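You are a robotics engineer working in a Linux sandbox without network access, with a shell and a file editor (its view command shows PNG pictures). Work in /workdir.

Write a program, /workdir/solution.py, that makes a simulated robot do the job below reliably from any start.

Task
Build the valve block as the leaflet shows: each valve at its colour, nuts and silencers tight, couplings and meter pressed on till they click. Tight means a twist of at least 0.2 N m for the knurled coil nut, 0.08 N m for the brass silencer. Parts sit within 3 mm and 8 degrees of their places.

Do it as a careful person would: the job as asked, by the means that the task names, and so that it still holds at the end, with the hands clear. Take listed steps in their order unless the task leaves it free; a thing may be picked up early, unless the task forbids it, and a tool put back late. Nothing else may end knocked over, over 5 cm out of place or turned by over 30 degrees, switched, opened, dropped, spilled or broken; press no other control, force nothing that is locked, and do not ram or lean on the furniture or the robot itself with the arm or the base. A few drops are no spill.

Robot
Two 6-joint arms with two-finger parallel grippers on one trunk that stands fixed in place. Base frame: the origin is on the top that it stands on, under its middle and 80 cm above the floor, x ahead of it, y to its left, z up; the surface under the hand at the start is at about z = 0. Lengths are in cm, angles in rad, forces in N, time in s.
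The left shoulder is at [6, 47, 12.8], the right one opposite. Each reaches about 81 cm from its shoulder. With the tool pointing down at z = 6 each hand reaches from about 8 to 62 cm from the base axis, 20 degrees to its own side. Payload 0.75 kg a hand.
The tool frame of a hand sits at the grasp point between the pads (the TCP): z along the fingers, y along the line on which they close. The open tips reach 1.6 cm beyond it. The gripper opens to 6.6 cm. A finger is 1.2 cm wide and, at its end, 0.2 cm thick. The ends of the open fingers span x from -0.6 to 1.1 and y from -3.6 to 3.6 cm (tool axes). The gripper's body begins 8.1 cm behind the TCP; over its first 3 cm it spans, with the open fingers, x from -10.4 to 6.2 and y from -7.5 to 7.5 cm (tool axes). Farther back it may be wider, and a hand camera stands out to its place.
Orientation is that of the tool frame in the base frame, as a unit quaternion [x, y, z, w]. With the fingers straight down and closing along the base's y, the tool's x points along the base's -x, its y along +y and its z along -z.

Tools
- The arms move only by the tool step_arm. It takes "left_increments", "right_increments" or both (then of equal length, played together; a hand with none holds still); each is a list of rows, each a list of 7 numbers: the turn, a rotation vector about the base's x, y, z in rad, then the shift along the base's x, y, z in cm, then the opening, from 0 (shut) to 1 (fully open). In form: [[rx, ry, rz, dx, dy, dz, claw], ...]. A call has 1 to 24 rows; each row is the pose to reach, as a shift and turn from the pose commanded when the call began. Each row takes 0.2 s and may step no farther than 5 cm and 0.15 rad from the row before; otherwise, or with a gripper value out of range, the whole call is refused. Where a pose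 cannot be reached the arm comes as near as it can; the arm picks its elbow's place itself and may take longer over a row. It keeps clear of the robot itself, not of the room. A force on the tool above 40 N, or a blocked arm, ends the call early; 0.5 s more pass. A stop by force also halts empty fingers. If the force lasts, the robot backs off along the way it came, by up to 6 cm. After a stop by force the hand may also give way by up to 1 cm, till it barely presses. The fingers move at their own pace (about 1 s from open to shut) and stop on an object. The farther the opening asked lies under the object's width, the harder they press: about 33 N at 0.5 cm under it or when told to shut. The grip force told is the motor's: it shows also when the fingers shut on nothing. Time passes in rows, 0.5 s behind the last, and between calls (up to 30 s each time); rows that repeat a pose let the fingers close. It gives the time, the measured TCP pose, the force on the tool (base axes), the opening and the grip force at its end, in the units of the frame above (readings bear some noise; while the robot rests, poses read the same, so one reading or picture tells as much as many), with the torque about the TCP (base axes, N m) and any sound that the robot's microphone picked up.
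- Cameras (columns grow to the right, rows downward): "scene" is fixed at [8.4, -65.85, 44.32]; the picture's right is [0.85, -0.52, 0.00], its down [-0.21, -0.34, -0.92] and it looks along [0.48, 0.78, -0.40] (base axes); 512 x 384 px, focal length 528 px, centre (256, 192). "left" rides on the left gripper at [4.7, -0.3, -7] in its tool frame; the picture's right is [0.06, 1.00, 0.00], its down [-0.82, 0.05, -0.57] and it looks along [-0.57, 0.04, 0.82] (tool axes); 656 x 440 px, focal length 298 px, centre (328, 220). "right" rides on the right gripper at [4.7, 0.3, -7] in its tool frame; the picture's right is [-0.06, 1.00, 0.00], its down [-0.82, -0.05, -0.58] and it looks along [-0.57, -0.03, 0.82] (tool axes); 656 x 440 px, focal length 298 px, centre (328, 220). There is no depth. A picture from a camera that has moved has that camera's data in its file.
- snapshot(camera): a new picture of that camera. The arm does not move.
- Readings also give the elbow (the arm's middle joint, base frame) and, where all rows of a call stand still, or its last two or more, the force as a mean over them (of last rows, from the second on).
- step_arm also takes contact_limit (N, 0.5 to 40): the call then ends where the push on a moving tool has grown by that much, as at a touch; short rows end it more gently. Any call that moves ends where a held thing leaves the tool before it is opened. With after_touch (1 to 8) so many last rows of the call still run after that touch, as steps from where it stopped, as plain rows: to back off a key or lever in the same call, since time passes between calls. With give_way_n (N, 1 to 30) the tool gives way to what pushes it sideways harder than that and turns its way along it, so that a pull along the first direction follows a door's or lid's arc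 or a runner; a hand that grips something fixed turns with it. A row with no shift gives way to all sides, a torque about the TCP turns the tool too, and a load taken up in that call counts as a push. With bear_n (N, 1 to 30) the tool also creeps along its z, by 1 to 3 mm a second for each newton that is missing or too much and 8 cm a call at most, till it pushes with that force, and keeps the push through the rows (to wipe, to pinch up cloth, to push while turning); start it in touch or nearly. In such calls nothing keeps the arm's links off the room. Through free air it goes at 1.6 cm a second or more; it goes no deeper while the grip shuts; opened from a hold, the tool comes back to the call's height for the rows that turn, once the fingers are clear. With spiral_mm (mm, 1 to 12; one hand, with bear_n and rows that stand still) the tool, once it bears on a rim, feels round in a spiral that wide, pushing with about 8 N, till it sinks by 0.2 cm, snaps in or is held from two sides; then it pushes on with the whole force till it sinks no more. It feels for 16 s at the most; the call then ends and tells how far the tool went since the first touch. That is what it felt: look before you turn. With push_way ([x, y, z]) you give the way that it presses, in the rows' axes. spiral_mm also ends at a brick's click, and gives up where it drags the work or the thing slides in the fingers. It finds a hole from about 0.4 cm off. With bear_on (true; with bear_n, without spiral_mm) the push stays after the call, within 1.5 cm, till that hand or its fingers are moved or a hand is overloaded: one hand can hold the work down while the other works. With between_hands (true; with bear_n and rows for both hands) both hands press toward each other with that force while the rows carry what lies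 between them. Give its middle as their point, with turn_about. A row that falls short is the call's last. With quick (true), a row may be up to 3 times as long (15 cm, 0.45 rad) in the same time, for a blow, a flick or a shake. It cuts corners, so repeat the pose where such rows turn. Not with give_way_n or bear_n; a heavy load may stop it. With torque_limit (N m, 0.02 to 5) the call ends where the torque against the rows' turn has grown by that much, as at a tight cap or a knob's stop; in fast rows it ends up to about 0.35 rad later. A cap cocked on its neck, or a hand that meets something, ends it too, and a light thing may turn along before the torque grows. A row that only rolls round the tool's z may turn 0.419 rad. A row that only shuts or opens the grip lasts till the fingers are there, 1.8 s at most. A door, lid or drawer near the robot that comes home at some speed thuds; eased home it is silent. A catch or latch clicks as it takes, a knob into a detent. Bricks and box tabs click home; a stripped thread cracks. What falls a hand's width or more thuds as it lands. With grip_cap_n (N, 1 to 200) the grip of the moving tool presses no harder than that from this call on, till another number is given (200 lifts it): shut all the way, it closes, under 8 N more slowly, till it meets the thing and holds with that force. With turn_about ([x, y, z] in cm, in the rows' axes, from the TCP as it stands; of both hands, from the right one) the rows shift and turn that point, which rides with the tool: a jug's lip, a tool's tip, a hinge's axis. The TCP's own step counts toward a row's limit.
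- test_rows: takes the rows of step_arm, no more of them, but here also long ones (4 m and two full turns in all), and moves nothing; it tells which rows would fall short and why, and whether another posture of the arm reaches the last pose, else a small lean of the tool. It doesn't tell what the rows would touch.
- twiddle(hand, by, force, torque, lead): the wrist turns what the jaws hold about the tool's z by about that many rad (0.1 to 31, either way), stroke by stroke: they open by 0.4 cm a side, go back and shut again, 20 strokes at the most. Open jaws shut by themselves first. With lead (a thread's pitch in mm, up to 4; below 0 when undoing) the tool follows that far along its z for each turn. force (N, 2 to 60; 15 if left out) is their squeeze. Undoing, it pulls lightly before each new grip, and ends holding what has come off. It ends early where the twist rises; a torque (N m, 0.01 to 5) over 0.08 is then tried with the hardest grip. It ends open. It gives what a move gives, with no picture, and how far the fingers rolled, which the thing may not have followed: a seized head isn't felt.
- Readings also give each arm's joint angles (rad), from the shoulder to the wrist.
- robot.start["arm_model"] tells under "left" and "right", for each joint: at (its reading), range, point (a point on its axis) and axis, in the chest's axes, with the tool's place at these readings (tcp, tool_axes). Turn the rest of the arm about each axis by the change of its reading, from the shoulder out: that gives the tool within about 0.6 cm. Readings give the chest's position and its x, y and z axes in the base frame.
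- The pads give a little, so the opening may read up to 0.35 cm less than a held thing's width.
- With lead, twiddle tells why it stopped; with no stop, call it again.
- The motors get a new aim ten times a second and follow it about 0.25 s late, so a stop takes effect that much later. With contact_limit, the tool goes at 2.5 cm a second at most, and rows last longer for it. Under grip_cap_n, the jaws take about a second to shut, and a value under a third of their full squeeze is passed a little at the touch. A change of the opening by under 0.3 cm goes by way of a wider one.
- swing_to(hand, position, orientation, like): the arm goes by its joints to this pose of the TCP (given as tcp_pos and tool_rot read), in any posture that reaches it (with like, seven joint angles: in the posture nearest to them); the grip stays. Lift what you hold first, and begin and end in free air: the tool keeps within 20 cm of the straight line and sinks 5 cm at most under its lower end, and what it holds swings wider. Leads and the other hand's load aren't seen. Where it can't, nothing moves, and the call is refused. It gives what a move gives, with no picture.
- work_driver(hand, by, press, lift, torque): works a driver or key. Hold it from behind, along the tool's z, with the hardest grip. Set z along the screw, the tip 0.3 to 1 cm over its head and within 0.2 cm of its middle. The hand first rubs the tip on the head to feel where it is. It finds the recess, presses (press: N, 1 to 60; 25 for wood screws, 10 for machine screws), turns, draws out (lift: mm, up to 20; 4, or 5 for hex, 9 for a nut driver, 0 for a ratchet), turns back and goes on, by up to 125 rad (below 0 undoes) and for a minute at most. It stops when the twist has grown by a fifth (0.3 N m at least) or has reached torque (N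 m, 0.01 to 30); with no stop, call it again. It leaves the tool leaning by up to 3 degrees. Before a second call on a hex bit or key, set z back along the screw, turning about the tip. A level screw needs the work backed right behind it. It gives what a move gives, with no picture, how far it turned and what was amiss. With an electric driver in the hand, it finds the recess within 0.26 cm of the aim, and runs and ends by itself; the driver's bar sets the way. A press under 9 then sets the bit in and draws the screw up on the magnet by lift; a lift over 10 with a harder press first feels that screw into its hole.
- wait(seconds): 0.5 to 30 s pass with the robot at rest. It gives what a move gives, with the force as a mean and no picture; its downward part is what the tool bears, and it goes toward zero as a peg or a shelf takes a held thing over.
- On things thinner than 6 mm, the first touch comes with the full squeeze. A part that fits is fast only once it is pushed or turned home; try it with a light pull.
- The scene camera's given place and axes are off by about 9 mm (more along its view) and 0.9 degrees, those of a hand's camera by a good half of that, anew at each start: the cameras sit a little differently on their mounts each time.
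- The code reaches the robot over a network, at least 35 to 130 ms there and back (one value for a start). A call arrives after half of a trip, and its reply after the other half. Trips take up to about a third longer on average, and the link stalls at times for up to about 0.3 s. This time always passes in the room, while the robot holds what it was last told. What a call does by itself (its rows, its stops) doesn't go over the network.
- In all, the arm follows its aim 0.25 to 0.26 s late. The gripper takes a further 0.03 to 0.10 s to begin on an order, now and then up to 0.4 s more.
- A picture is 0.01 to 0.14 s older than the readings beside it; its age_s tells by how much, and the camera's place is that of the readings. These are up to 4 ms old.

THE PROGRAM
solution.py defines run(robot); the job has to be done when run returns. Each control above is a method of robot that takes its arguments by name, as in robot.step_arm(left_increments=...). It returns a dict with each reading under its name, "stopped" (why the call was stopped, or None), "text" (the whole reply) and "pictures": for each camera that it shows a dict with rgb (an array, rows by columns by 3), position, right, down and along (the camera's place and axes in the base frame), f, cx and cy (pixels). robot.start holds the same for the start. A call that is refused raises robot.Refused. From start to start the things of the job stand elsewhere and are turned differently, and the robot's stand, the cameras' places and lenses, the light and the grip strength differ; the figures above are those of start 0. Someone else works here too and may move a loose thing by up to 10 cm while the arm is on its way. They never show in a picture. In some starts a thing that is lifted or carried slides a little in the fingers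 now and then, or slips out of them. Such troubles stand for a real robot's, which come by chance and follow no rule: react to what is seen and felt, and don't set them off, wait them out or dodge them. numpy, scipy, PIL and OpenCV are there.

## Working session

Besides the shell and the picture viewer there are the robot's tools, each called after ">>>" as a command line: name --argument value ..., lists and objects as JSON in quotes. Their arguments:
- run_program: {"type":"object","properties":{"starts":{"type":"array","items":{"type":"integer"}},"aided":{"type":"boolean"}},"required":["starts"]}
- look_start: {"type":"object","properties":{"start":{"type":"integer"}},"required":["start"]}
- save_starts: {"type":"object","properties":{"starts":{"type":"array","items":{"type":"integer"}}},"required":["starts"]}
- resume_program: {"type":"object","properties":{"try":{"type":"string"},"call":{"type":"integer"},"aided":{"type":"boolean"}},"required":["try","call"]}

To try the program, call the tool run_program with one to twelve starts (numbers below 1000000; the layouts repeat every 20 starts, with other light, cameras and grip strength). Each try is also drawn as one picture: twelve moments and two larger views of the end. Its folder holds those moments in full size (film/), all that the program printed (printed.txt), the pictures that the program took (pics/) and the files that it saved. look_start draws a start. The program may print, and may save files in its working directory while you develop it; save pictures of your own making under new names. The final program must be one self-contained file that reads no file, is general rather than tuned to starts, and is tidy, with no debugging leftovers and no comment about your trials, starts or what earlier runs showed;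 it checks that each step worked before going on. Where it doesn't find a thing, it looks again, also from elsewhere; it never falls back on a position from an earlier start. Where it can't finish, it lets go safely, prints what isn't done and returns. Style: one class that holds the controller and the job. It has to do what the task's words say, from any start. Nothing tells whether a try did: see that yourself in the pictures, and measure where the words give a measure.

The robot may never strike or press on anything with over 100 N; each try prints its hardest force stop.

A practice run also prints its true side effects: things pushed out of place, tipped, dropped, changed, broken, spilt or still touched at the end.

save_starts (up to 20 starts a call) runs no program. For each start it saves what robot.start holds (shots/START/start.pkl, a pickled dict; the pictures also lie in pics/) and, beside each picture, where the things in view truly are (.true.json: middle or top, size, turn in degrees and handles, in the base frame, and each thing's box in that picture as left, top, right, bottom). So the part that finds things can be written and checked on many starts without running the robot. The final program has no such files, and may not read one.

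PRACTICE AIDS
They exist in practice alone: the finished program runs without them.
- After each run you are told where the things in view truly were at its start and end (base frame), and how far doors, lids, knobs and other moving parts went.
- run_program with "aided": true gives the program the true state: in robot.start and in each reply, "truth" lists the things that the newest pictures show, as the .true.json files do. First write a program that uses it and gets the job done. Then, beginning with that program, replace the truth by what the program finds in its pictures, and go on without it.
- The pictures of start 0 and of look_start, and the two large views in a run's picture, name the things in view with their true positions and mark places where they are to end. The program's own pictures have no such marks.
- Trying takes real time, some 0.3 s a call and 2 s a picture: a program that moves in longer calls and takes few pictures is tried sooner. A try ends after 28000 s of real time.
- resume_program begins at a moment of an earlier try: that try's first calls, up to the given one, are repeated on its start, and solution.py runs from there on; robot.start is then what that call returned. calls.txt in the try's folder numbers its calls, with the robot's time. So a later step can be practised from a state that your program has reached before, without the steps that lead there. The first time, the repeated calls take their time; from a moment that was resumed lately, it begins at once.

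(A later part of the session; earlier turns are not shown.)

```bash
cd /workdir; cat src/h_work.py
```

```text
    # ------------------------------------------------------------ taking and putting down

    def close_in(self, hand, kind, frame, level, grip, width):
        """Centres the open fingers on a part by eye, shuts them and checks the hold."""
        tool = frame @ grip
        for _ in range(5 if kind.torque else 3):
            self.settle(hand, tool)
            view = self.look(hand)
            found = close_up(view, kind, frame, level)
            if found.score < 0.33:
                raise Setback("it isn't between the fingers")
            middle = apply(found.pose, kind.middle)
            turn = 0 if kind.round else twist(frame, found.pose)[2]
            shift = at(*middle, turn) @ at(*-apply(frame, kind.middle))
            frame, tool = shift @ frame, shift @ tool
            miss = twist(np.eye(4), inv(view.tool) @ tool)
            if np.all(np.abs(miss[2:]) < [5 * DEG, 0.15 if kind.torque else 0.3, 0.35, 0.25]):
                break
        if np.any(np.abs(miss[3:]) > [0.25 if kind.torque else 0.6, 0.9, 0.5]):
            raise Setback("the fingers don't get round it")
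        self.set_fingers(hand, 0)
        if not -0.5 < self.width(hand) - width < 0.3:
            self.set_fingers(hand, width + 2)
            raise Setback("the fingers didn't get hold of it")
        spin = twist(np.eye(4), inv(frame) @ found.pose)[2] if len(kind.spins) > 1 else 0
        depth = (inv(self.tool(hand)) @ tool)[2, 3]
        return SimpleNamespace(kind=kind, pose=at(miss[3], 0, depth) @ inv(grip) @ at(yaw=spin), width=self.width(hand))

    def pick(self, seat):
        """Picks up a part for a seat. Gives the hand, and whether the part can go straight there."""
        self.base[2, 3] = inv(self.bench)[2, 3]
        part = self.choose(seat)
        for looks in range(4):
            plan = self.plan_grip(part, seat)
            hand, frame = plan.hand, self.base @ part.place
            standoff = frame @ plan.grip @ at(z=-STANDOFF)
            way = twist(self.tool(hand), standoff)
            hand.opening = plan.opening
            if looks and norm(way[3:]) < 2.5 and norm(way[:3]) < 20 * DEG:
                break
            self.failed_grips.append(inv(self.base) @ frame @ plan.grip)
            self.travel(hand, standoff)
            self.failed_grips.pop()
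            if looks < 3:
                self.look_again(hand, part)
        tool = frame @ plan.grip
        self.move(hand, self.reading_for(hand, tool @ at(z=-2.6)), pace=1.5)
        self.settle(hand, tool @ at(z=-2.6), 0.25, 0.5, 2)
        self.failed_grips.append(inv(self.base) @ tool)
        caution = {"contact_limit": 22} if plan.room < 0.5 else {}
        if not self.move(hand, self.reading_for(hand, tool), pace=1, **caution):
            raise Setback("something is in the fingers' way")
        hand.held = self.close_in(hand, part.kind, frame, part.level, plan.grip, plan.width)
        self.loose = [other for other in self.loose if other is not part]
        self.failed_grips.pop()
        self.lift(hand, 4.5)
        return hand, plan.direct

    def check_hold(self, hand, view, pushed):
        """Sees whether the held part has slid across the pads or along the fingers, or a push has turned it.

        A part's size tells the two slides apart. Little shows of a coupling, so it is taken to slide one way only.
        """
        kind, held, fixed = hand.held.kind, hand.held.pose, 0.002
        spin = 0.02 if not kind.round or len(kind.spins) > 1 else fixed / 4
        sight, axes = [(view, inv(hand.camera), view.hidden)], pose(held[:3, :3].T, kind.middle)

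        def rated(doubt, turn, across, along, start):
            spread = [fixed / 4, turn, spin, across, 0.1, along]
            found = max((fit(sight, model, held, spread, CLOSE_REACHES, start @ held, axes)
                         for model in kind.close_ups), key=SCORE)
            needless = turn > fixed and abs(twist(held, found.pose)[1]) < 5 * DEG
            return found.score - doubt - needless, found.pose

        if kind is COUPLING:
            fits = [rated(0, fixed / 4, 0.3, fixed, np.eye(4))]
            fits += [rated(0.03, fixed / 4, fixed, 0.3, at(z=slid)) for slid in (0, -0.4, 0.45)]
        else:
            fits = [rated(0, fixed / 4, 0.3, 0.3, at(z=slid)) for slid in (0, -0.3, 0.3, -0.6, 0.6, 0.9)]
        fits += [rated(0.1 if pushed else 0.2, 0.1, 0.3, 0.3, pose((0, lean * DEG, 0), UP * (PADS + 0.2)) @ at(z=-PADS))
                 for lean in ((0, -14, 14, -28, 28) if pushed else (0, -14, 14))]
        score, found = max(fits, key=FIRST)
        if score > 0.3:
            hand.held.pose = found

    def watch(self, hand, search=False, pushed=False):
        """Measures the held part and the manifold in one picture; gives that, and whether it showed the manifold."""
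        view = self.look(hand)
        self.check_hold(hand, view, pushed)
        view.hidden = view.hidden | silhouette(view, hand.held.kind.model, inv(hand.camera) @ hand.held.pose, 4)
        return view, self.follow_manifold(view, search)

    def release(self, hand, height=STANDOFF):
        hand.held = None
        self.set_fingers(hand, self.width(hand) + 1.5, rows=3)
        self.lift(hand, height)

    def put_down(self, hand, seat):
        """Puts the held part on a free spot, for the other hand or for a better grip."""
        kind = hand.held.kind
        for _ in range(4):
            frame = self.plan_rest(hand, seat)
            level = foot_of(kind, frame)
            tool = frame @ inv(hand.held.pose)
            lookout = self.drawn_in(hand, raised(tool @ at(-2), 7))
            self.travel(hand, lookout if self.reaches(hand, lookout) else raised(tool, 4))
            spot = SimpleNamespace(kind=kind, place=inv(self.base) @ frame, level=level, stands=True, merit=1)
            view, _ = self.watch(hand)
            if norm((self.base @ spot.place - frame)[:2, 3]) > 1.5:
                continue
            area = np.vstack([ring(radius + 0.3, level, *frame[:2, 3]) for radius in np.linspace(0, kind.width / 2, 5)])
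            pixels = in_sight(view, area[outside(BLOCK, area) > 0.8])
            if len(pixels) < 10 or likeness(view, "bench", pixels[None]).mean() > 0.8:
                break
            self.ruled_out.append(spot)
        else:
            raise Setback("there is no free spot for it")
        tool = frame @ inv(hand.held.pose)
        tool = raised(tool, level + 0.08 - self.lowest(hand, tool))
        self.move(hand, self.reading_for(hand, raised(tool, 3.5)), self.reading_for(hand, raised(tool, 1.3)), pace=2)
        self.settle(hand, raised(tool, 1.3), 0.2, 0.4, 2)
        self.move(hand, self.reading_for(hand, tool), pace=0.6)
        if self.tool(hand)[2, 3] > tool[2, 3] + 0.2:
            self.settle(hand, tool, 0.5, 0.2, 1)
        spot.stands = tilt_of(frame) < 60 * DEG
        spot.place = inv(self.base) @ (at(*frame[:2, 3], level, yaw_of(frame)) if spot.stands else frame)
        self.loose.append(spot)
        self.rests.append(spot)
        self.at_seat = False
        self.release(hand)

    # ------------------------------------------------------------ fitting

    def held_pose(self, hand):
        return self.tool(hand) @ hand.held.pose

    def refind_manifold(self, hand):
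        """Looks for the manifold from farther off, as it has been moved."""
        for stance in ((0, 15, 0, 30), (-50, 15, 0, 32), (0, 25, -20, 36)):
            view = self.view_of(hand, (-2, 0, 0), *stance)
            if self.follow_manifold(view, search=True):
                return
        raise Setback("the manifold isn't in sight")

    def align(self, hand, goal):
        """Brings the held part to a pose over the manifold, by eye."""
        for _ in range(4):
            self.settle(hand, goal @ inv(hand.held.pose), 0.1, 0.25, 3)
            self.watch(hand)
            if self.askew(hand) or norm((self.held_pose(hand) - goal)[:2, 3]) < 0.12:
                return

    @staticmethod
    def askew(hand, degrees=7):
        """Whether the held part has turned between the pads."""
        return hand.held.pose[2, 2] > -np.cos(degrees * DEG)

    def feel_for_peg(self, hand, seat, hover, spiral):
        """Lowers the held part onto its peg, and feels round where it lands on the rim; tells whether it went on."""
        for depth in (0.3, 0.65):
            self.move(hand, self.shouldered(hand, hand.angles, seat.peg - depth - self.held_pose(hand)[2, 3]), pace=0.4)
            if self.push(hand) > 9:
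                break
        if seat.kind.torque:
            self.bear(hand, 6)
        groping = spiral and self.held_pose(hand)[2, 3] > seat.peg - 0.3
        if groping:
            self.bear(hand, 6, np.zeros((2, 6)), spiral_mm=spiral)
        self.watch(hand, pushed=True)
        foot, enough = self.held_pose(hand)[:3, 3], 0.21 if spiral or seat.kind.torque else 0.3
        over = foot[2] < seat.peg - enough and norm(foot[:2] - seat.place[:2]) < 0.45
        if self.clicked or over and not self.askew(hand, 20 if seat.kind.torque else 7):
            if groping and not self.clicked:
                self.settle(hand, raised(hover, foot[2] - hover[2, 3]) @ inv(hand.held.pose), 0.15, 0.3, 2)
            return True
        self.ease_off(hand)
        self.move(hand, self.shouldered(hand, hand.angles, 1.2), pace=0.4)
        return False

    def start_on_peg(self, hand, seat):
        """Carries the held part to its peg and feels it on; tells whether that worked."""
        self.clicked, self.at_seat = False, True
        for _ in range(3):
            goal = self.plan_seating(hand, seat, inv(hand.held.pose))[1]
            if goal is None:
                return False
            hover = raised(goal, seat.peg + 0.4 - seat.place[2])
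            self.travel(hand, self.overhead(hand, hover @ inv(hand.held.pose)))
            before = self.tool(hand)
            if not self.watch(hand, search=True)[1]:
                self.refind_manifold(hand)
            elif norm((self.tool(hand) - before)[:3, 3]) < 1.5:
                break
        for spiral in (0, 0, 3, 5, 5) if seat.kind.torque or seat.kind.clicks else (4, 6, 6):
            if not self.askew(hand):
                tool = hover @ inv(hand.held.pose)
                self.move(hand, self.reading_for(hand, self.drawn_in(hand, raised(tool, 1.5))), pace=2.5)
                self.move(hand, self.reading_for(hand, raised(tool, 0.2)), pace=1)
                self.align(hand, hover)
            if self.askew(hand):
                break
            if self.feel_for_peg(hand, seat, hover, spiral):
                return True
            self.lift(hand, max(0.5, seat.peg + 0.6 - self.held_pose(hand)[2, 3]))
        return False

    def slide_down(self, hand, seat, stop, wiggle):
        """Slides the held part down its stud to a height; first it is wiggled by so many degrees under a light push."""
        if wiggle:
            turns = wiggle * DEG * np.sin(np.arange(12) * np.pi / 5) * (np.arange(12) < 10)
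            self.bear(hand, 5, np.outer(turns - seat.kind.keyed * yaw_of(self.held_pose(hand)), np.eye(6)[2]))
            self.watch(hand, pushed=True)
        frame = self.held_pose(hand)
        if frame[2, 3] > stop + 0.25:
            tool = at(*seat.place[:2], 0, 0 if seat.kind.keyed else yaw_of(frame)) @ inv(hand.held.pose)
            heights = np.linspace(frame[2, 3], stop, 2 + int((frame[2, 3] - stop) / 1.8))[1:]
            self.move(hand, *(self.reading_for(hand, raised(tool, height)) for height in heights), pace=0.7,
                      contact_limit=12 if wiggle else 20)
            self.watch(hand, pushed=True)

    def slide_home(self, hand, seat):
        """Slides the held part down its stud and over the dowel. A gasket drops the last bit, unless it has caught."""
        low = seat.place[2] + 0.1
        if self.held_pose(hand)[2, 3] < DOWEL_TOP + 0.7:
            self.slide_down(hand, seat, low, 3)
            stops, wiggles = [low], [7]
        else:
            stops, wiggles = [DOWEL_TOP + 0.4, max(low, DOWEL_TOP - 0.55)] if low < DOWEL_TOP else [low], [0, 0, 3, 7]
        for stop in stops:
            for wiggle in wiggles:
                if self.held_pose(hand)[2, 3] > stop + (0.3 if wiggle else 0.25):
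                    self.slide_down(hand, seat, stop, wiggle)
            if self.held_pose(hand)[2, 3] > stop + 0.6:
                break
        return True

    def press_home(self, hand, seat):
        """Presses the held part on, ever harder, till it clicks."""
        for force in (10, 13, 16):
            if not self.clicked:
                self.bear(hand, force)
        return self.clicked

    def regrip(self, hand, seat, frame, by_hexagon=False):
        """Takes hold of a part that is on its peg, from above it."""
        kind, tool = seat.kind, self.tool(hand)
        grip = self.grip_on(kind, heading_of(tool) - yaw_of(frame) if kind.round else 0)
        grip = grip @ TO_HEXAGON if by_hexagon else raised(grip, max(0, 0.15 - kind.tips))
        height = tool[2, 3] - (frame @ grip)[2, 3]
        if height > 3.2:
            self.move(hand, self.reading_for(hand, raised(frame @ grip, 2.2)), pace=2)
        if height > 1.2:
            self.settle(hand, raised(frame @ grip, 1.8), 0.25, 0.5, 3)
            self.move(hand, self.reading_for(hand, frame @ grip), pace=1)
        hand.held = self.close_in(hand, kind, frame, frame[2, 3], grip, kind.width)

    def follow_peg(self, hand, seat):
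        """Shifts the job's frame to where the held part shows its peg to be."""
        self.base = at(*seat.place[:2] - self.held_pose(hand)[:2, 3]) @ self.base

    def wind_back(self, hand, seat, height, by_hexagon):
        """Lets go of a threaded part, rolls the wrist back and takes hold again."""
        self.follow_peg(hand, seat)
        hand.held = None
        self.set_fingers(hand, seat.kind.width + 1.4)
        if seat.kind is SILENCER:
            self.lift(hand, max(2.5, 3.6 - self.lowest(hand, self.tool(hand))))
        start = self.plan_short_stroke(hand, seat) if by_hexagon else -STROKE
        if not self.roll(hand, start - self.rolled(hand), 0.41, torque_limit=0.25):
            raise Setback("the open fingers catch on something")
        self.regrip(hand, seat, at(*seat.place[:2], height), by_hexagon)

    def tighten(self, hand, needed, end):
        """Turns on in small steps while the torque grows; gives the highest torque that the part has borne."""
        torques = []
        while len(torques) < 9 and self.rolled(hand) < end + 0.12:
            self.roll(hand, 0.04 + 0.25 * needed, 0.05, still=3)
            torques.append(self.twisting(hand))
            if len(torques) > 1 and (np.mean(torques[-2:]) > needed + 0.03 or max(torques[-2:]) < 0.025):
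                break
        return max((np.mean(pair) for pair in zip(torques, torques[1:])), default=0)

    def stroke(self, hand, needed, end, pace):
        """Turns the held part till the wrist has rolled to an end; gives the torque that it has borne, if any."""
        slight = 0.02 + 0.4 * needed
        for _ in range(4):
            ran = self.roll(hand, end - self.rolled(hand), pace, torque_limit=0.04 + 0.55 * needed)
            if abs(self.width(hand) - hand.held.width) > 0.3:
                raise Setback("the fingers slide off it")
            borne = 0 if ran and self.twisting(hand) < slight else self.tighten(hand, needed, end)
            if borne > slight:
                return borne
            if self.rolled(hand) > end - 2 * pace:
                break
        return 0

    def screw_home(self, hand, seat):
        """Screws the held part down stroke by stroke; tells whether it is tight.

        The pads slip on a silencer's taper, so once it is snug it is tightened by its hexagon, with a margin.
        A nut that feels tight before its thread is used up has to feel so again in a fresh grip.
        """
        kind, turns, snug, by_hexagon = seat.kind, 0, False, False
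        height = np.clip(self.held_pose(hand)[2, 3], seat.place[2], seat.peg - 0.44)
        for _ in range(14):
            start, needed = self.rolled(hand), kind.torque * (1.5 if by_hexagon else 1)
            borne = self.stroke(hand, needed, *((start + SHORT_STROKE, 0.1) if by_hexagon else (STROKE, 0.245)))
            turns += (self.rolled(hand) - start) / (2 * np.pi)
            used_up = turns > kind.turns - 0.1
            if borne > needed + 0.01 and (snug or used_up and kind is NUT):
                self.follow_peg(hand, seat)
                return True
            snug = used_up or borne > 0
            by_hexagon = snug and kind is SILENCER
            self.wind_back(hand, seat, max(seat.place[2], height - kind.pitch * turns), by_hexagon)
        return False

    def inspect(self, hand, seat):
        """From above a seat, the pose in which a part sits on its peg; None where there is none."""
        kind, view = seat.kind, self.look(hand)
        clear, hidden = view.hidden, silhouette(view, kind.model, inv(view.camera) @ at(*seat.place), 6)
        view.hidden = clear | hidden
        self.follow_manifold(view)
        spin = 0.05 if not kind.round or len(kind.spins) > 1 else 0.0005
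        heights = np.arange(seat.place[2], seat.peg - 0.2, 0.5)
        screens = [shape for shape in self.scene[1:] if shape.planes is not None
                   and norm((shape.points.mean(0) - seat.place)[:2]) < 7
                   and shape.points[:, 2].max() > seat.place[2] + 0.1]
        guesses = [at(*seat.place[:2], height, turn * DEG) for height in heights for turn in kind.spins]
        fits = [fit([(view, inv(view.camera), clear)], model + placed(screens, inv(guess), 0), guess,
                    [0.002, 0.002, spin, 0.006, 0.006, 0.3], (6, 4, 2))
                for guess, model in product(guesses, kind.close_ups)]
        found = max(fits, key=lambda found: found.score - 0.01 * found.pose[2, 3])
        return found.pose if found.score > 0.33 and found.pose[2, 3] > seat.place[2] - 0.45 else None

    def return_to(self, seat):
        """Takes an empty hand over a seat. Gives the hand and the pose of the part on the peg, if there is one."""
        hand = self.hands_for(seat)[0]
        spins = [0, np.pi / 2, -np.pi / 2] if seat.kind is METER else [0]
        grips = [self.grip_on(seat.kind, spin) for spin in spins]
        _, goal, grip = min(((*self.plan_seating(hand, seat, grip), grip) for grip in grips), key=FIRST)
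        if goal is None:
            raise Setback("no hand reaches the seat")
        hand.opening = min(seat.kind.width + 1.4, FULL_OPENING)
        self.travel(hand, self.overhead(hand, goal @ grip))
        if not self.follow_manifold(self.look(hand), search=True):
            self.refind_manifold(hand)
        self.travel(hand, self.overhead(hand, goal @ grip))
        return hand, self.inspect(hand, seat)

    def bring(self, seat):
        """Gets a loose part onto a seat's peg, putting it down on the way as often as need be."""
        for _ in range(7):
            hand, direct = self.pick(seat)
            if direct and self.start_on_peg(hand, seat):
                return hand
            self.put_down(hand, seat)
        raise Setback("it doesn't go on")

    @staticmethod
    def is_home(seat, frame):
        return frame[2, 3] < seat.place[2] + 0.27 and (seat.kind.round or abs(yaw_of(frame)) < 7 * DEG)

    def fill(self, seat):
        """Fits the part of one seat and checks it; tells whether that was done."""
        kind = seat.kind
        drive_home = self.screw_home if kind.torque else self.press_home if kind.clicks else self.slide_home
        self.at_seat, self.failed_grips, self.rests, fast, misfits = False, [], [], False, 0
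        for _ in range(10):
            on_peg = False
            try:
                hand, frame = self.return_to(seat) if self.at_seat else (None, None)
                if frame is None:
                    self.loose = [] if self.at_seat else self.loose
                    self.at_seat, fast, misfits = False, False, 0
                    hand = self.bring(seat)
                if not (fast and self.is_home(seat, frame)):
                    on_peg = True
                    if not hand.held:
                        self.regrip(hand, seat, frame)
                    fast = drive_home(hand, seat)
                    if self.is_stuck(hand, seat, fast, misfits):
                        on_peg = False
                        self.lift(hand, seat.peg + 1.5 - seat.place[2])
                        raise Setback("it is stuck on its peg")
                    self.release(hand)
                    frame = self.inspect(hand, seat)
                if frame is None:
                    raise Setback("it isn't to be seen on its peg")
                if not (fast and self.is_home(seat, frame)):
                    misfits += 1
                    raise Setback("it isn't home")
                self.scene = self.scene + placed(kind.model, at(*seat.place, yaw_of(frame)), 0.5)
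                return True
            except (Setback, self.robot.Refused) as trouble:
                print(f"{kind.name}: {trouble}")
                self.let_go(seat, on_peg)
        return False

    def is_stuck(self, hand, seat, fast, misfits):
        """Whether the held part should come off its peg for a fresh start."""
        if seat.kind.torque or seat.kind.clicks and fast:
            return False
        if seat.kind.clicks:
            self.watch(hand, pushed=True)
        high = self.held_pose(hand)[2, 3] > seat.place[2] + (0.2 if seat.kind.clicks else 0.4 if misfits else 0.9)
        return high and (misfits > (1 if seat.kind.clicks else 0) or self.askew(hand))

    def let_go(self, seat, on_peg):
        """Frees the hands after a setback; a part that is being carried is put down first."""
        for hand in self.hands:
            if hand.held and not on_peg:
                with suppress(Setback, self.robot.Refused):
                    self.put_down(hand, seat)
            if hand.held or self.lowest(hand, self.tool(hand)) < CLEAR - 1:
                with suppress(Setback, self.robot.Refused):
                    self.release(hand)

    def run(self):
        try:
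            self.take_stock(self.calibrate())
            while self.seats and self.fill(self.seats[0]):
                print(f"{self.seats.pop(0).kind.name} fitted")
        except (Setback, self.robot.Refused) as trouble:
            print(trouble)
        for hand in self.hands:
            with suppress(Setback, self.robot.Refused):
                if not hand.parked:
                    self.park(hand)
        left = ", ".join(seat.kind.name for seat in self.seats)
        print(f"Not done: {left}" if left else "The valve block is built.")


def run(robot):
    ValveBlockJob(robot).run()
```

>>> run_program --starts '[712,713,714,707,717,704,718,702,703,705,711,719]' --aided true

```text
start 712: the program ran to its end; ended at 636 s after 427 calls; force stops 0; side effects: none; picture: runs/026_start712/film.png
truly, at the start (base frame, cm): valve gasket middle [37.1, 21.0, 3.3], turned -90.0 degrees; blue valve middle [16.3, 15.2, 3.6], turned 60.0 degrees; solenoid coil middle [45.2, 12.7, 2.7], turned -100.0 degrees; valve gasket middle [37.1, 14.5, 3.3], turned -90.0 degrees; yellow valve middle [29.5, 28.7, 2.7], turned 68.0 degrees; solenoid coil middle [47.0, -6.4, 2.7], turned -136.0 degrees; valve gasket middle [37.1, 8.0, 3.3], turned -90.0 degrees; red valve middle [22.6, 20.5, 3.6], turned -90.0 degrees; solenoid coil middle [15.7, -22.8, 3.6], turned 10.0 degrees; knurled coil nut middle [42.0, -20.9, 2.1], turned -132.0 degrees; outlet coupling middle [32.0, -15.6, 3.6], turned -139.0 degrees; knurled coil nut middle [36.5, -25.5, 3.0], turned -90.0 degrees; outlet coupling middle [30.0, -27.3, 3.6], turned -90.0 degrees; knurled coil nut middle [41.3, -33.0, 2.5], turned -57.0 degrees; outlet coupling middle [31.3, -33.0, 3.6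], turned -31.0 degrees; brass silencer middle [26.9, -23.1, 3.8], turned 99.0 degrees
truly, at the end (base frame, cm): valve gasket middle [36.9, 20.8, 3.3], turned -90.0 degrees; blue valve middle [16.1, 15.0, 3.6], turned 60.0 degrees; solenoid coil middle [45.1, 12.6, 2.7], turned -100.0 degrees; valve gasket middle [36.9, 14.3, 3.3], turned -90.0 degrees; yellow valve middle [29.4, 28.6, 2.7], turned 68.0 degrees; solenoid coil middle [46.9, -6.5, 2.7], turned -136.0 degrees; valve gasket middle [24.4, -11.6, 4.8], turned -91.0 degrees; red valve middle [24.4, -11.6, 6.4], turned -92.0 degrees; solenoid coil middle [24.4, -11.6, 9.0], turned -10.0 degrees; knurled coil nut middle [41.9, -21.0, 2.1], turned -132.0 degrees; outlet coupling middle [31.8, -15.8, 3.6], turned -139.0 degrees; knurled coil nut middle [36.2, -25.7, 3.0], turned -90.0 degrees; outlet coupling middle [19.8, -11.5, 6.1], turned -113.0 degrees; knurled coil nut middle [24.4, -11.6, 11.0], turned -71.0 degrees; outlet coupling middle [37.8, -16.6, 3.6], turned -24.0 degrees; brass silencer middle [20.1, -17.3, 6.0], turned 72.0 degrees
The valve block is built. [427]x1;
gas67 red61 coi27 nut149 cou62 sil103 sil107 cpu 39 MB 200

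start 713: the program ran to its end; ended at 785 s after 532 calls; force stops 0; side effects: none; picture: runs/026_start713/film.png
truly, at the start (base frame, cm): valve gasket middle [42.1, 26.0, 3.3], turned -90.0 degrees; blue valve middle [27.4, 19.0, 3.6], turned 167.0 degrees; solenoid coil middle [49.2, 31.8, 2.7], turned -75.0 degrees; valve gasket middle [42.1, 19.5, 3.3], turned -90.0 degrees; yellow valve middle [32.8, 25.1, 3.6], turned -116.0 degrees; solenoid coil middle [39.1, 31.7, 3.1], turned 151.0 degrees; valve gasket middle [42.1, 13.0, 3.3], turned -90.0 degrees; red valve middle [20.4, 25.3, 3.6], turned 179.0 degrees; solenoid coil middle [49.6, -8.3, 2.7], turned -159.0 degrees; knurled coil nut middle [49.4, -15.1, 2.1], turned -176.0 degrees; outlet coupling middle [41.4, -13.7, 3.6], turned -163.0 degrees; knurled coil nut middle [49.1, -21.6, 2.1], turned -21.0 degrees; outlet coupling middle [34.6, -21.3, 3.6], turned 127.0 degrees; knurled coil nut middle [47.0, -26.4, 2.7], turned 94.0 degrees; outlet coupling middle [32.3, -25.3, 3.6], turned -173.0 degrees; brass silencer middle [25.7, -17.0, 3.8], turned 79.0 degrees
truly, at the end (base frame, cm): valve gasket middle [42.1, 26.2, 3.3], turned -90.0 degrees; blue valve middle [27.5, 19.3, 3.6], turned 167.0 degrees; solenoid coil middle [49.2, 31.9, 2.7], turned -75.0 degrees; valve gasket middle [42.1, 19.7, 3.3], turned -90.0 degrees; yellow valve middle [32.9, 25.4, 3.6], turned -117.0 degrees; solenoid coil middle [29.2, -6.1, 9.0], turned 143.0 degrees; valve gasket middle [29.3, -6.0, 4.8], turned -93.0 degrees; red valve middle [29.3, -6.0, 6.4], turned -93.0 degrees; solenoid coil middle [49.6, -8.2, 2.7], turned -159.0 degrees; knurled coil nut middle [49.4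, -15.0, 2.1], turned -176.0 degrees; outlet coupling middle [41.4, -13.4, 3.6], turned -163.0 degrees; knurled coil nut middle [49.1, -21.5, 2.1], turned -21.0 degrees; outlet coupling middle [34.5, -21.0, 3.6], turned 127.0 degrees; knurled coil nut middle [29.3, -6.0, 11.0], turned 122.0 degrees; outlet coupling middle [24.7, -5.9, 6.1], turned 166.0 degrees; brass silencer middle [24.9, -11.7, 6.0], turned 42.0 degrees
The valve block is built. [532]x1;
gas109 red72 coi62 nut191 cou38 sil113 sil137 cpu 48 MB 199

start 714: the program ran to its end; ended at 618 s after 447 calls; force stops 0; side effects: none; picture: runs/026_start714/film.png
truly, at the start (base frame, cm): valve gasket middle [37.1, 21.0, 3.3], turned -90.0 degrees; blue valve middle [15.3, 16.2, 3.6], turned -35.0 degrees; solenoid coil middle [42.0, -7.7, 2.7], turned 75.0 degrees; valve gasket middle [37.1, 14.5, 3.3], turned -90.0 degrees; yellow valve middle [30.9, 26.4, 3.3], turned -116.0 degrees; solenoid coil middle [25.9, -33.5, 3.6], turned 116.0 degrees; valve gasket middle [37.1, 8.0, 3.3], turned -90.0 degrees; red valve middle [27.4, 19.4, 3.6], turned -18.0 degrees; solenoid coil middle [36.6, -7.2, 3.6], turned 174.0 degrees; knurled coil nut middle [36.5, -19.5, 3.0], turned -90.0 degrees; outlet coupling middle [31.6, -20.8, 3.6], turned -135.0 degrees; knurled coil nut middle [36.5, -25.5, 3.0], turned -90.0 degrees; outlet coupling middle [32.4, -25.8, 3.6], turned 158.0 degrees; knurled coil nut middle [41.8, -30.2, 2.1], turned -23.0 degrees; outlet coupling middle [30.0, -32.1, 3.6], turned -90.0 degrees; brass silencer middle [17.1, -26.7, 3.8], turned 156.0 degrees
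truly, at the end (base frame, cm): valve gasket middle [37.0, 20.8, 3.3], turned -90.0 degrees; blue valve middle [15.2, 16.1, 3.6], turned -35.0 degrees; solenoid coil middle [41.9, -7.8, 2.7], turned 75.0 degrees; valve gasket middle [36.9, 14.3, 3.3], turned -90.0 degrees; yellow valve middle [30.8, 26.4, 3.2], turned -115.0 degrees; solenoid coil middle [24.2, -11.5, 9.0], turned 102.0 degrees; valve gasket middle [24.3, -11.5, 4.8], turned -92.0 degrees; red valve middle [24.2, -11.6, 6.4], turned -92.0 degrees; solenoid coil middle [36.4, -7.4, 3.6], turned 174.0 degrees; knurled coil nut middle [36.3, -19.7, 3.0], turned -90.0 degrees; outlet coupling middle [31.4, -21.0, 3.6], turned -135.0 degrees; knurled coil nut middle [24.2, -11.6, 11.0], turned -130.0 degrees; outlet coupling middle [32.2, -26.0, 3.6], turned 158.0 degrees; knurled coil nut middle [41.7, -30.3, 2.1], turned -23.0 degrees; outlet coupling middle [19.6, -11.4, 6.1], turned -115.0 degrees; brass silencer middle [19.9, -17.2, 6.0], turned 118.0 degrees
silencer: it slipped out of the fingers [276]x1; The valve block is built. [447]x1;
gas70 red65 coi27 nut118 cou28 sil141 sil111 cpu 40 MB 199

start 707: the program ran to its end; ended at 601 s after 405 calls; force stops 0; side effects: none; picture: runs/026_start707/film.png
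truly, at the start (base frame, cm): valve gasket middle [47.0, 21.0, 3.3], turned -90.0 degrees; blue valve middle [26.2, 12.5, 3.6], turned 173.0 degrees; solenoid coil middle [42.2, -3.9, 3.6], turned -27.0 degrees; valve gasket middle [47.0, 14.5, 3.3], turned -90.0 degrees; yellow valve middle [38.5, 26.3, 3.2], turned -99.0 degrees; solenoid coil middle [56.1, 12.8, 2.7], turned 37.0 degrees; valve gasket middle [47.0, 8.0, 3.3], turned -90.0 degrees; red valve middle [30.6, 22.2, 3.6], turned 2.0 degrees; solenoid coil middle [40.0, -25.1, 3.6], turned -33.0 degrees; knurled coil nut middle [49.2, -21.2, 3.0], turned -131.0 degrees; outlet coupling middle [41.7, -18.6, 3.6], turned 31.0 degrees; knurled coil nut middle [54.2, -26.1, 2.1], turned -132.0 degrees; outlet coupling middle [44.4, -24.4, 3.6], turned -155.0 degrees; knurled coil nut middle [48.2, -33.9, 3.0], turned -59.0 degrees; outlet coupling middle [37.4, -33.3, 3.6], turned -84.0 degrees; brass silencer middle [30.0, -23.6, 3.8], turned 147.0 degrees
truly, at the end (base frame, cm): valve gasket middle [47.0, 21.0, 3.3], turned -90.0 degrees; blue valve middle [26.2, 12.5, 3.6], turned 173.0 degrees; solenoid coil middle [42.1, -3.9, 3.6], turned -27.0 degrees; valve gasket middle [47.0, 14.5, 3.3], turned -90.0 degrees; yellow valve middle [38.5, 26.5, 3.2], turned -95.0 degrees; solenoid coil middle [56.1, 12.8, 2.7], turned 37.0 degrees; valve gasket middle [34.7, -11.1, 4.8], turned -92.0 degrees; red valve middle [34.6, -11.1, 6.4], turned -92.0 degrees; solenoid coil middle [34.6, -11.2, 9.0], turned -47.0 degrees; knurled coil nut middle [49.1, -21.2, 3.0], turned -132.0 degrees; outlet coupling middle [41.6, -18.6, 3.6], turned 31.0 degrees; knurled coil nut middle [54.2, -26.1, 2.1], turned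 -132.0 degrees; outlet coupling middle [44.3, -24.4, 3.6], turned -155.0 degrees; knurled coil nut middle [34.6, -11.2, 11.0], turned -97.0 degrees; outlet coupling middle [30.0, -11.1, 6.1], turned -110.0 degrees; brass silencer middle [30.4, -16.9, 6.0], turned 135.0 degrees
The valve block is built. [405]x1;
gas73 red69 coi32 nut119 cou34 sil107 sil107 cpu 34 MB 199

start 717: the program ran to its end; ended at 639 s after 412 calls; force stops 0; side effects: none; picture: runs/026_start717/film.png
truly, at the start (base frame, cm): valve gasket middle [47.1, 16.0, 3.3], turned -90.0 degrees; blue valve middle [34.8, 8.4, 3.6], turned -180.0 degrees; solenoid coil middle [55.7, -1.1, 2.7], turned 167.0 degrees; valve gasket middle [47.1, 9.5, 3.3], turned -90.0 degrees; yellow valve middle [40.5, 20.7, 3.4], turned -22.0 degrees; solenoid coil middle [44.8, -5.4, 3.6], turned -97.0 degrees; valve gasket middle [47.1, 3.0, 3.3], turned -90.0 degrees; red valve middle [27.7, 12.4, 3.6], turned 48.0 degrees; solenoid coil middle [52.5, -31.8, 2.7], turned -81.0 degrees; knurled coil nut middle [44.6, -19.0, 3.0], turned -55.0 degrees; outlet coupling middle [36.5, -28.6, 3.6], turned -94.0 degrees; knurled coil nut middle [46.7, -31.6, 3.0], turned -91.0 degrees; outlet coupling middle [42.6, -30.7, 3.6], turned -40.0 degrees; knurled coil nut middle [46.5, -36.5, 3.0], turned -90.0 degrees; outlet coupling middle [37.1, -37.8, 3.6], turned 109.0 degrees; brass silencer middle [28.2, -28.6, 3.8], turned 60.0 degrees
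truly, at the end (base frame, cm): valve gasket middle [47.0, 16.0, 3.3], turned -90.0 degrees; blue valve middle [34.7, 8.5, 3.6], turned -180.0 degrees; solenoid coil middle [55.7, -1.1, 2.7], turned 167.0 degrees; valve gasket middle [47.0, 9.5, 3.3], turned -90.0 degrees; yellow valve middle [40.5, 21.0, 3.4], turned -22.0 degrees; solenoid coil middle [44.7, -5.4, 3.6], turned -97.0 degrees; valve gasket middle [34.5, -16.1, 4.8], turned -92.0 degrees; red valve middle [34.5, -16.2, 6.4], turned -91.0 degrees; solenoid coil middle [34.4, -16.1, 9.0], turned -107.0 degrees; knurled coil nut middle [44.5, -19.0, 3.0], turned -55.0 degrees; outlet coupling middle [36.3, -28.6, 3.6], turned -94.0 degrees; knurled coil nut middle [46.5, -31.6, 3.0], turned -91.0 degrees; outlet coupling middle [42.4, -30.7, 3.6], turned -40.0 degrees; knurled coil nut middle [34.4, -16.1, 11.0], turned -128.0 degrees; outlet coupling middle [29.8, -16.0, 6.1], turned 94.0 degrees; brass silencer middle [30.2, -21.8, 6.0], turned 42.0 degrees
The valve block is built. [412]x1;
gas97 red74 coi26 nut119 cou34 sil111 sil116 cpu 36 MB 200

start 704: the program ran to its end; ended at 652 s after 447 calls; force stops 0; side effects: none; picture: runs/026_start704/film.png
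truly, at the start (base frame, cm): valve gasket middle [47.1, 16.0, 3.3], turned -90.0 degrees; blue valve middle [31.7, 9.5, 3.6], turned -123.0 degrees; solenoid coil middle [55.4, -19.6, 2.7], turned -60.0 degrees; valve gasket middle [47.1, 9.5, 3.3], turned -90.0 degrees; yellow valve middle [41.0, 20.8, 3.4], turned -9.0 degrees; solenoid coil middle [54.2, 11.9, 2.7], turned -140.0 degrees; valve gasket middle [47.1, 3.0, 3.3], turned -90.0 degrees; red valve middle [25.1, 14.8, 3.6], turned 117.0 degrees; solenoid coil middle [52.7, -31.0, 2.7], turned -177.0 degrees; knurled coil nut middle [48.3, -24.8, 3.0], turned -177.0 degrees; outlet coupling middle [41.1, -25.9, 3.6], turned 87.0 degrees; knurled coil nut middle [46.5, -30.5, 3.0], turned -90.0 degrees; outlet coupling middle [38.1, -30.8, 3.6], turned -148.0 degrees; knurled coil nut middle [48.1, -38.0, 3.0], turned -172.0 degrees; outlet coupling middle [40.0, -37.1, 3.6], turned -90.0 degrees; brass silencer middle [26.8, -33.6, 3.8], turned 126.0 degrees
truly, at the end (base frame, cm): valve gasket middle [47.0, 15.9, 3.3], turned -90.0 degrees; blue valve middle [31.7, 9.4, 3.6], turned -123.0 degrees; solenoid coil middle [55.3, -19.7, 2.7], turned -60.0 degrees; valve gasket middle [47.0, 9.4, 3.3], turned -90.0 degrees; yellow valve middle [41.0, 21.0, 3.3], turned -8.0 degrees; solenoid coil middle [54.2, 11.8, 2.7], turned -140.0 degrees; valve gasket middle [33.3, -17.0, 4.8], turned -95.0 degrees; red valve middle [33.2, -16.9, 6.4], turned -95.0 degrees; solenoid coil middle [33.2, -16.9, 9.0], turned 164.0 degrees; knurled coil nut middle [48.2, -24.9, 3.0], turned -177.0 degrees; outlet coupling middle [41.0, -26.0, 3.6], turned 87.0 degrees; knurled coil nut middle [46.3, -30.6, 3.0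], turned -90.0 degrees; outlet coupling middle [37.9, -30.9, 3.6], turned -149.0 degrees; knurled coil nut middle [33.2, -16.9, 11.0], turned -179.0 degrees; outlet coupling middle [28.6, -16.6, 6.1], turned -112.0 degrees; brass silencer middle [33.8, -22.8, 6.0], turned 175.0 degrees
The valve block is built. [447]x1;
gas74 red71 coi30 nut151 cou44 sil108 sil114 cpu 46 MB 200

start 718: the program ran to its end; ended at 660 s after 467 calls; force stops 0; side effects: none; picture: runs/026_start718/film.png
truly, at the start (base frame, cm): valve gasket middle [47.1, 31.0, 3.3], turned -90.0 degrees; blue valve middle [30.0, 23.6, 3.6], turned 177.0 degrees; solenoid coil middle [55.9, -0.7, 2.7], turned 89.0 degrees; valve gasket middle [47.1, 24.5, 3.3], turned -90.0 degrees; yellow valve middle [40.1, 30.5, 3.6], turned -90.0 degrees; solenoid coil middle [56.7, -7.4, 2.7], turned -106.0 degrees; valve gasket middle [47.1, 18.0, 3.3], turned -90.0 degrees; red valve middle [29.6, 28.8, 3.6], turned -94.0 degrees; solenoid coil middle [56.1, -23.8, 2.7], turned 133.0 degrees; knurled coil nut middle [52.8, -12.8, 2.1], turned 175.0 degrees; outlet coupling middle [44.7, -11.7, 3.6], turned -77.0 degrees; knurled coil nut middle [46.5, -15.5, 3.0], turned -90.0 degrees; outlet coupling middle [41.7, -15.1, 3.6], turned -49.0 degrees; knurled coil nut middle [50.0, -20.5, 3.0], turned 3.0 degrees; outlet coupling middle [40.0, -22.1, 3.6], turned -90.0 degrees; brass silencer middle [34.5, -16.5, 3.8], turned -112.0 degrees
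truly, at the end (base frame, cm): valve gasket middle [47.0, 30.9, 3.3], turned -90.0 degrees; blue valve middle [29.9, 23.6, 3.6], turned 177.0 degrees; solenoid coil middle [55.8, -0.7, 2.7], turned 89.0 degrees; valve gasket middle [47.0, 24.4, 3.3], turned -90.0 degrees; yellow valve middle [40.0, 30.4, 3.6], turned -90.0 degrees; solenoid coil middle [56.6, -7.4, 2.7], turned -106.0 degrees; valve gasket middle [33.9, -1.6, 4.8], turned -93.0 degrees; red valve middle [33.9, -1.6, 6.4], turned -93.0 degrees; solenoid coil middle [33.8, -1.6, 9.0], turned 114.0 degrees; knurled coil nut middle [52.7, -12.8, 2.1], turned 175.0 degrees; outlet coupling middle [44.5, -11.8, 3.6], turned -77.0 degrees; knurled coil nut middle [33.8, -1.6, 11.0], turned -85.0 degrees; outlet coupling middle [41.5, -15.2, 3.6], turned -49.0 degrees; knurled coil nut middle [49.8, -20.6, 3.0], turned 3.0 degrees; outlet coupling middle [29.2, -1.3, 6.1], turned -116.0 degrees; brass silencer middle [29.4, -7.2, 6.0], turned -122.0 degrees
The valve block is built. [467]x1;
gas73 red77 coi48 nut153 cou30 sil110 sil110 cpu 38 MB 200

start 702: the program ran to its end; ended at 657 s after 428 calls; force stops 0; side effects: none; picture: runs/026_start702/film.png
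truly, at the start (base frame, cm): valve gasket middle [47.1, 21.0, 3.3], turned -90.0 degrees; blue valve middle [30.8, 15.3, 3.6], turned 176.0 degrees; solenoid coil middle [25.4, 4.8, 3.6], turned 180.0 degrees; valve gasket middle [47.1, 14.5, 3.3], turned -90.0 degrees; yellow valve middle [37.0, 25.9, 3.4], turned -161.0 degrees; solenoid coil middle [28.2, -29.2, 3.6], turned 53.0 degrees; valve gasket middle [47.1, 8.0, 3.3], turned -90.0 degrees; red valve middle [25.9, 17.2, 3.6], turned 178.0 degrees; solenoid coil middle [53.1, -14.7, 2.8], turned 92.0 degrees; knurled coil nut middle [44.3, -14.7, 3.0], turned -115.0 degrees; outlet coupling middle [40.0, -22.5, 3.6], turned -90.0 degrees; knurled coil nut middle [42.7, -26.4, 3.0], turned -35.0 degrees; outlet coupling middle [36.4, -24.4, 3.6], turned -160.0 degrees; knurled coil nut middle [44.5, -31.7, 3.0], turned -176.0 degrees; outlet coupling middle [35.7, -33.2, 3.6], turned -59.0 degrees; brass silencer middle [26.8, -24.0, 3.8], turned 127.0 degrees
truly, at the end (base frame, cm): valve gasket middle [46.9, 20.8, 3.3], turned -90.0 degrees; blue valve middle [30.6, 15.2, 3.6], turned 176.0 degrees; solenoid coil middle [25.2, 4.7, 3.6], turned 180.0 degrees; valve gasket middle [46.9, 14.3, 3.3], turned -90.0 degrees; yellow valve middle [36.9, 26.1, 3.3], turned -163.0 degrees; solenoid coil middle [34.4, -11.4, 9.0], turned 39.0 degrees; valve gasket middle [34.5, -11.3, 4.8], turned -92.0 degrees; red valve middle [34.5, -11.4, 6.4], turned -91.0 degrees; solenoid coil middle [46.6, -21.0, 3.6], turned 90.0 degrees; knurled coil nut middle [44.1, -14.9, 3.0], turned -115.0 degrees; outlet coupling middle [39.7, -22.6, 3.6], turned -90.0 degrees; knurled coil nut middle [42.4, -26.5, 3.0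], turned -35.0 degrees; outlet coupling middle [36.1, -24.5, 3.6], turned -160.0 degrees; knurled coil nut middle [34.4, -11.3, 11.0], turned 146.0 degrees; outlet coupling middle [29.8, -11.3, 6.1], turned -65.0 degrees; brass silencer middle [35.4, -17.2, 6.0], turned 102.0 degrees
The valve block is built. [428]x1;
gas87 red68 coi52 nut123 cou36 sil102 sil128 cpu 42 MB 200

start 703: the program ran to its end; ended at 618 s after 442 calls; force stops 0; side effects: none; picture: runs/026_start703/film.png
truly, at the start (base frame, cm): valve gasket middle [47.1, 36.0, 3.3], turned -90.0 degrees; blue valve middle [33.6, 29.0, 3.6], turned -90.0 degrees; solenoid coil middle [53.5, -3.8, 2.7], turned 1.0 degrees; valve gasket middle [47.1, 29.5, 3.3], turned -90.0 degrees; yellow valve middle [41.5, 44.5, 2.7], turned -162.0 degrees; solenoid coil middle [53.3, 7.0, 2.7], turned -33.0 degrees; valve gasket middle [47.1, 23.0, 3.3], turned -90.0 degrees; red valve middle [34.0, 37.2, 3.6], turned -44.0 degrees; solenoid coil middle [53.2, 22.1, 2.7], turned -99.0 degrees; knurled coil nut middle [44.3, -2.8, 3.0], turned 16.0 degrees; outlet coupling middle [38.4, -7.2, 3.6], turned -63.0 degrees; knurled coil nut middle [43.8, -8.1, 3.0], turned -119.0 degrees; outlet coupling middle [39.1, -12.9, 3.6], turned -5.0 degrees; knurled coil nut middle [51.2, -15.3, 2.6], turned 117.0 degrees; outlet coupling middle [36.0, -16.6, 3.6], turned 44.0 degrees; brass silencer middle [29.2, -10.6, 3.8], turned 9.0 degrees
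truly, at the end (base frame, cm): valve gasket middle [34.2, 4.1, 4.8], turned -92.0 degrees; blue valve middle [33.6, 29.1, 3.6], turned -90.0 degrees; solenoid coil middle [53.5, -3.8, 2.7], turned 1.0 degrees; valve gasket middle [47.1, 29.6, 3.3], turned -90.0 degrees; yellow valve middle [41.5, 44.6, 2.7], turned -162.0 degrees; solenoid coil middle [53.3, 7.0, 2.7], turned -33.0 degrees; valve gasket middle [47.1, 23.1, 3.3], turned -90.0 degrees; red valve middle [34.1, 4.1, 6.4], turned -93.0 degrees; solenoid coil middle [34.1, 4.1, 9.0], turned -93.0 degrees; knurled coil nut middle [44.2, -2.7, 3.0], turned 16.0 degrees; outlet coupling middle [38.3, -7.1, 3.6], turned -63.0 degrees; knurled coil nut middle [43.7, -8.0, 3.0], turned -119.0 degrees; outlet coupling middle [39.0, -12.8, 3.6], turned -6.0 degrees; knurled coil nut middle [34.1, 4.1, 11.0], turned -172.0 degrees; outlet coupling middle [29.5, 4.3, 6.1], turned 23.0 degrees; brass silencer middle [29.8, -1.5, 6.0], turned -2.0 degrees
The valve block is built. [442]x1;
gas44 red30 coi32 nut171 cou41 sil111 sil127 cpu 38 MB 200

start 705: the program ran to its end; ended at 730 s after 523 calls; force stops 0; side effects: none; picture: runs/026_start705/film.png
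truly, at the start (base frame, cm): valve gasket middle [42.1, 36.0, 3.3], turned -90.0 degrees; blue valve middle [24.3, 29.8, 3.6], turned 169.0 degrees; solenoid coil middle [50.0, 29.0, 2.7], turned 119.0 degrees; valve gasket middle [42.1, 29.5, 3.3], turned -90.0 degrees; yellow valve middle [39.1, 44.0, 2.7], turned -84.0 degrees; solenoid coil middle [49.0, -18.1, 2.7], turned 153.0 degrees; valve gasket middle [42.1, 23.0, 3.3], turned -90.0 degrees; red valve middle [32.9, 38.3, 3.6], turned 86.0 degrees; solenoid coil middle [50.9, 8.8, 2.7], turned -156.0 degrees; knurled coil nut middle [49.3, -3.2, 2.1], turned -77.0 degrees; outlet coupling middle [35.7, 2.0, 3.6], turned -54.0 degrees; knurled coil nut middle [44.7, -8.0, 3.0], turned -46.0 degrees; outlet coupling middle [36.9, -12.1, 3.6], turned 93.0 degrees; knurled coil nut middle [41.5, -16.5, 3.0], turned -90.0 degrees; outlet coupling middle [35.0, -17.1, 3.6], turned -90.0 degrees; brass silencer middle [25.4, -7.8, 3.8], turned -71.0 degrees
truly, at the end (base frame, cm): valve gasket middle [28.7, 3.9, 4.8], turned -95.0 degrees; blue valve middle [24.3, 30.0, 3.6], turned 168.0 degrees; solenoid coil middle [28.6, 4.0, 9.0], turned 127.0 degrees; valve gasket middle [42.1, 29.6, 3.3], turned -90.0 degrees; yellow valve middle [39.1, 44.1, 2.7], turned -84.0 degrees; solenoid coil middle [48.9, -18.1, 2.7], turned 153.0 degrees; valve gasket middle [42.1, 23.1, 3.3], turned -90.0 degrees; red valve middle [28.7, 4.0, 6.4], turned -96.0 degrees; solenoid coil middle [50.9, 8.8, 2.7], turned -156.0 degrees; knurled coil nut middle [28.6, 4.0, 11.0], turned -112.0 degrees; outlet coupling middle [35.6, 2.1, 3.6], turned -54.0 degrees; knurled coil nut middle [44.6, -7.9, 3.0], turned -46.0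 degrees; outlet coupling middle [36.8, -12.0, 3.6], turned 93.0 degrees; outlet coupling middle [24.1, 4.3, 6.1], turned -114.0 degrees; brass silencer middle [24.2, -1.5, 6.0], turned -97.0 degrees; pressure meter middle [35.5, 28.6, 3.9], turned -90.0 degrees
nut: it isn't between the fingers [288]x1; The valve block is built. [523]x1;
gas39 red43 coi30 nut280 cou57 sil109 sil112 cpu 41 MB 199

start 711: the program ran to its end; ended at 625 s after 401 calls; force stops 0; side effects: none; picture: runs/026_start711/film.png
truly, at the start (base frame, cm): valve gasket middle [37.0, 21.0, 3.3], turned -90.0 degrees; blue valve middle [23.5, 14.0, 3.6], turned -90.0 degrees; solenoid coil middle [16.2, 13.1, 3.6], turned -125.0 degrees; valve gasket middle [37.0, 14.5, 3.3], turned -90.0 degrees; yellow valve middle [25.7, 23.5, 3.6], turned 175.0 degrees; solenoid coil middle [41.9, -5.3, 3.2], turned -67.0 degrees; valve gasket middle [37.0, 8.0, 3.3], turned -90.0 degrees; red valve middle [17.2, 18.3, 3.6], turned 98.0 degrees; solenoid coil middle [43.5, -13.4, 2.7], turned -62.0 degrees; knurled coil nut middle [44.0, -22.8, 2.1], turned -48.0 degrees; outlet coupling middle [26.0, -24.7, 3.6], turned -104.0 degrees; knurled coil nut middle [36.5, -25.5, 3.0], turned -90.0 degrees; outlet coupling middle [30.0, -27.3, 3.6], turned -90.0 degrees; knurled coil nut middle [38.5, -30.3, 3.0], turned 28.0 degrees; outlet coupling middle [27.4, -33.7, 3.6], turned -22.0 degrees; brass silencer middle [22.5, -24.5, 3.8], turned -90.0 degrees
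truly, at the end (base frame, cm): valve gasket middle [36.9, 20.9, 3.3], turned -90.0 degrees; blue valve middle [23.4, 14.0, 3.6], turned -90.0 degrees; solenoid coil middle [16.1, 13.1, 3.6], turned -125.0 degrees; valve gasket middle [36.9, 14.4, 3.3], turned -90.0 degrees; yellow valve middle [25.6, 23.4, 3.6], turned 175.0 degrees; solenoid coil middle [24.0, -11.7, 9.0], turned -86.0 degrees; valve gasket middle [24.1, -11.7, 4.8], turned -93.0 degrees; red valve middle [24.0, -11.7, 6.4], turned -93.0 degrees; solenoid coil middle [43.4, -13.4, 2.7], turned -62.0 degrees; outlet coupling middle [25.8, -24.7, 3.6], turned -104.0 degrees; knurled coil nut middle [36.3, -25.6, 3.0], turned -90.0 degrees; outlet coupling middle [29.8, -27.3, 3.6], turned -90.0 degrees; knurled coil nut middle [24.0, -11.8, 11.0], turned -11.0 degrees; outlet coupling middle [19.4, -11.6, 6.1], turned -16.0 degrees; brass silencer middle [19.7, -17.4, 6.0], turned -105.0 degrees; brass silencer middle [24.9, -17.6, 6.0], turned 16.0 degrees
The valve block is built. [401]x1;
gas60 red81 coi53 nut115 cou33 sil104 sil120 cpu 35 MB 199

start 719: the program ran to its end; ended at 613 s after 426 calls; force stops 0; side effects: none; picture: runs/026_start719/film.png
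truly, at the start (base frame, cm): valve gasket middle [37.1, 21.0, 3.3], turned -90.0 degrees; blue valve middle [21.4, 14.8, 3.6], turned -122.0 degrees; solenoid coil middle [41.9, -2.5, 3.1], turned 167.0 degrees; valve gasket middle [37.1, 14.5, 3.3], turned -90.0 degrees; yellow valve middle [30.3, 28.3, 2.7], turned 145.0 degrees; solenoid coil middle [31.9, -14.1, 3.6], turned -8.0 degrees; valve gasket middle [37.1, 8.0, 3.3], turned -90.0 degrees; red valve middle [16.5, 22.6, 3.6], turned -37.0 degrees; solenoid coil middle [42.5, 5.4, 2.7], turned 172.0 degrees; knurled coil nut middle [43.8, -17.4, 2.1], turned 60.0 degrees; outlet coupling middle [33.3, -19.6, 3.6], turned 156.0 degrees; knurled coil nut middle [42.8, -26.4, 2.1], turned -22.0 degrees; outlet coupling middle [30.0, -27.3, 3.6], turned -90.0 degrees; knurled coil nut middle [36.2, -33.4, 3.0], turned -18.0 degrees; outlet coupling middle [27.7, -33.4, 3.6], turned -33.0 degrees; brass silencer middle [19.8, -26.8, 3.8], turned 18.0 degrees
truly, at the end (base frame, cm): valve gasket middle [37.0, 20.8, 3.3], turned -90.0 degrees; blue valve middle [21.4, 14.6, 3.6], turned -122.0 degrees; solenoid coil middle [24.7, -11.4, 9.0], turned 147.0 degrees; valve gasket middle [37.0, 14.3, 3.3], turned -90.0 degrees; yellow valve middle [30.3, 28.2, 2.7], turned 145.0 degrees; solenoid coil middle [31.8, -14.3, 3.6], turned -8.0 degrees; valve gasket middle [24.8, -11.3, 4.8], turned -90.0 degrees; red valve middle [24.8, -11.4, 6.4], turned -91.0 degrees; solenoid coil middle [42.5, 5.3, 2.7], turned 172.0 degrees; knurled coil nut middle [43.8, -17.5, 2.1], turned 60.0 degrees; outlet coupling middle [33.2, -19.8, 3.6], turned 156.0 degrees; knurled coil nut middle [42.8, -26.5, 2.1], turned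 -22.0 degrees; outlet coupling middle [29.9, -27.5, 3.6], turned -90.0 degrees; knurled coil nut middle [24.7, -11.3, 11.0], turned -50.0 degrees; outlet coupling middle [20.1, -11.3, 6.1], turned -49.0 degrees; brass silencer middle [20.6, -17.1, 6.0], turned 0.0 degrees
The valve block is built. [426]x1;
gas63 red62 coi54 nut120 cou32 sil111 sil111 cpu 35 MB 199
```

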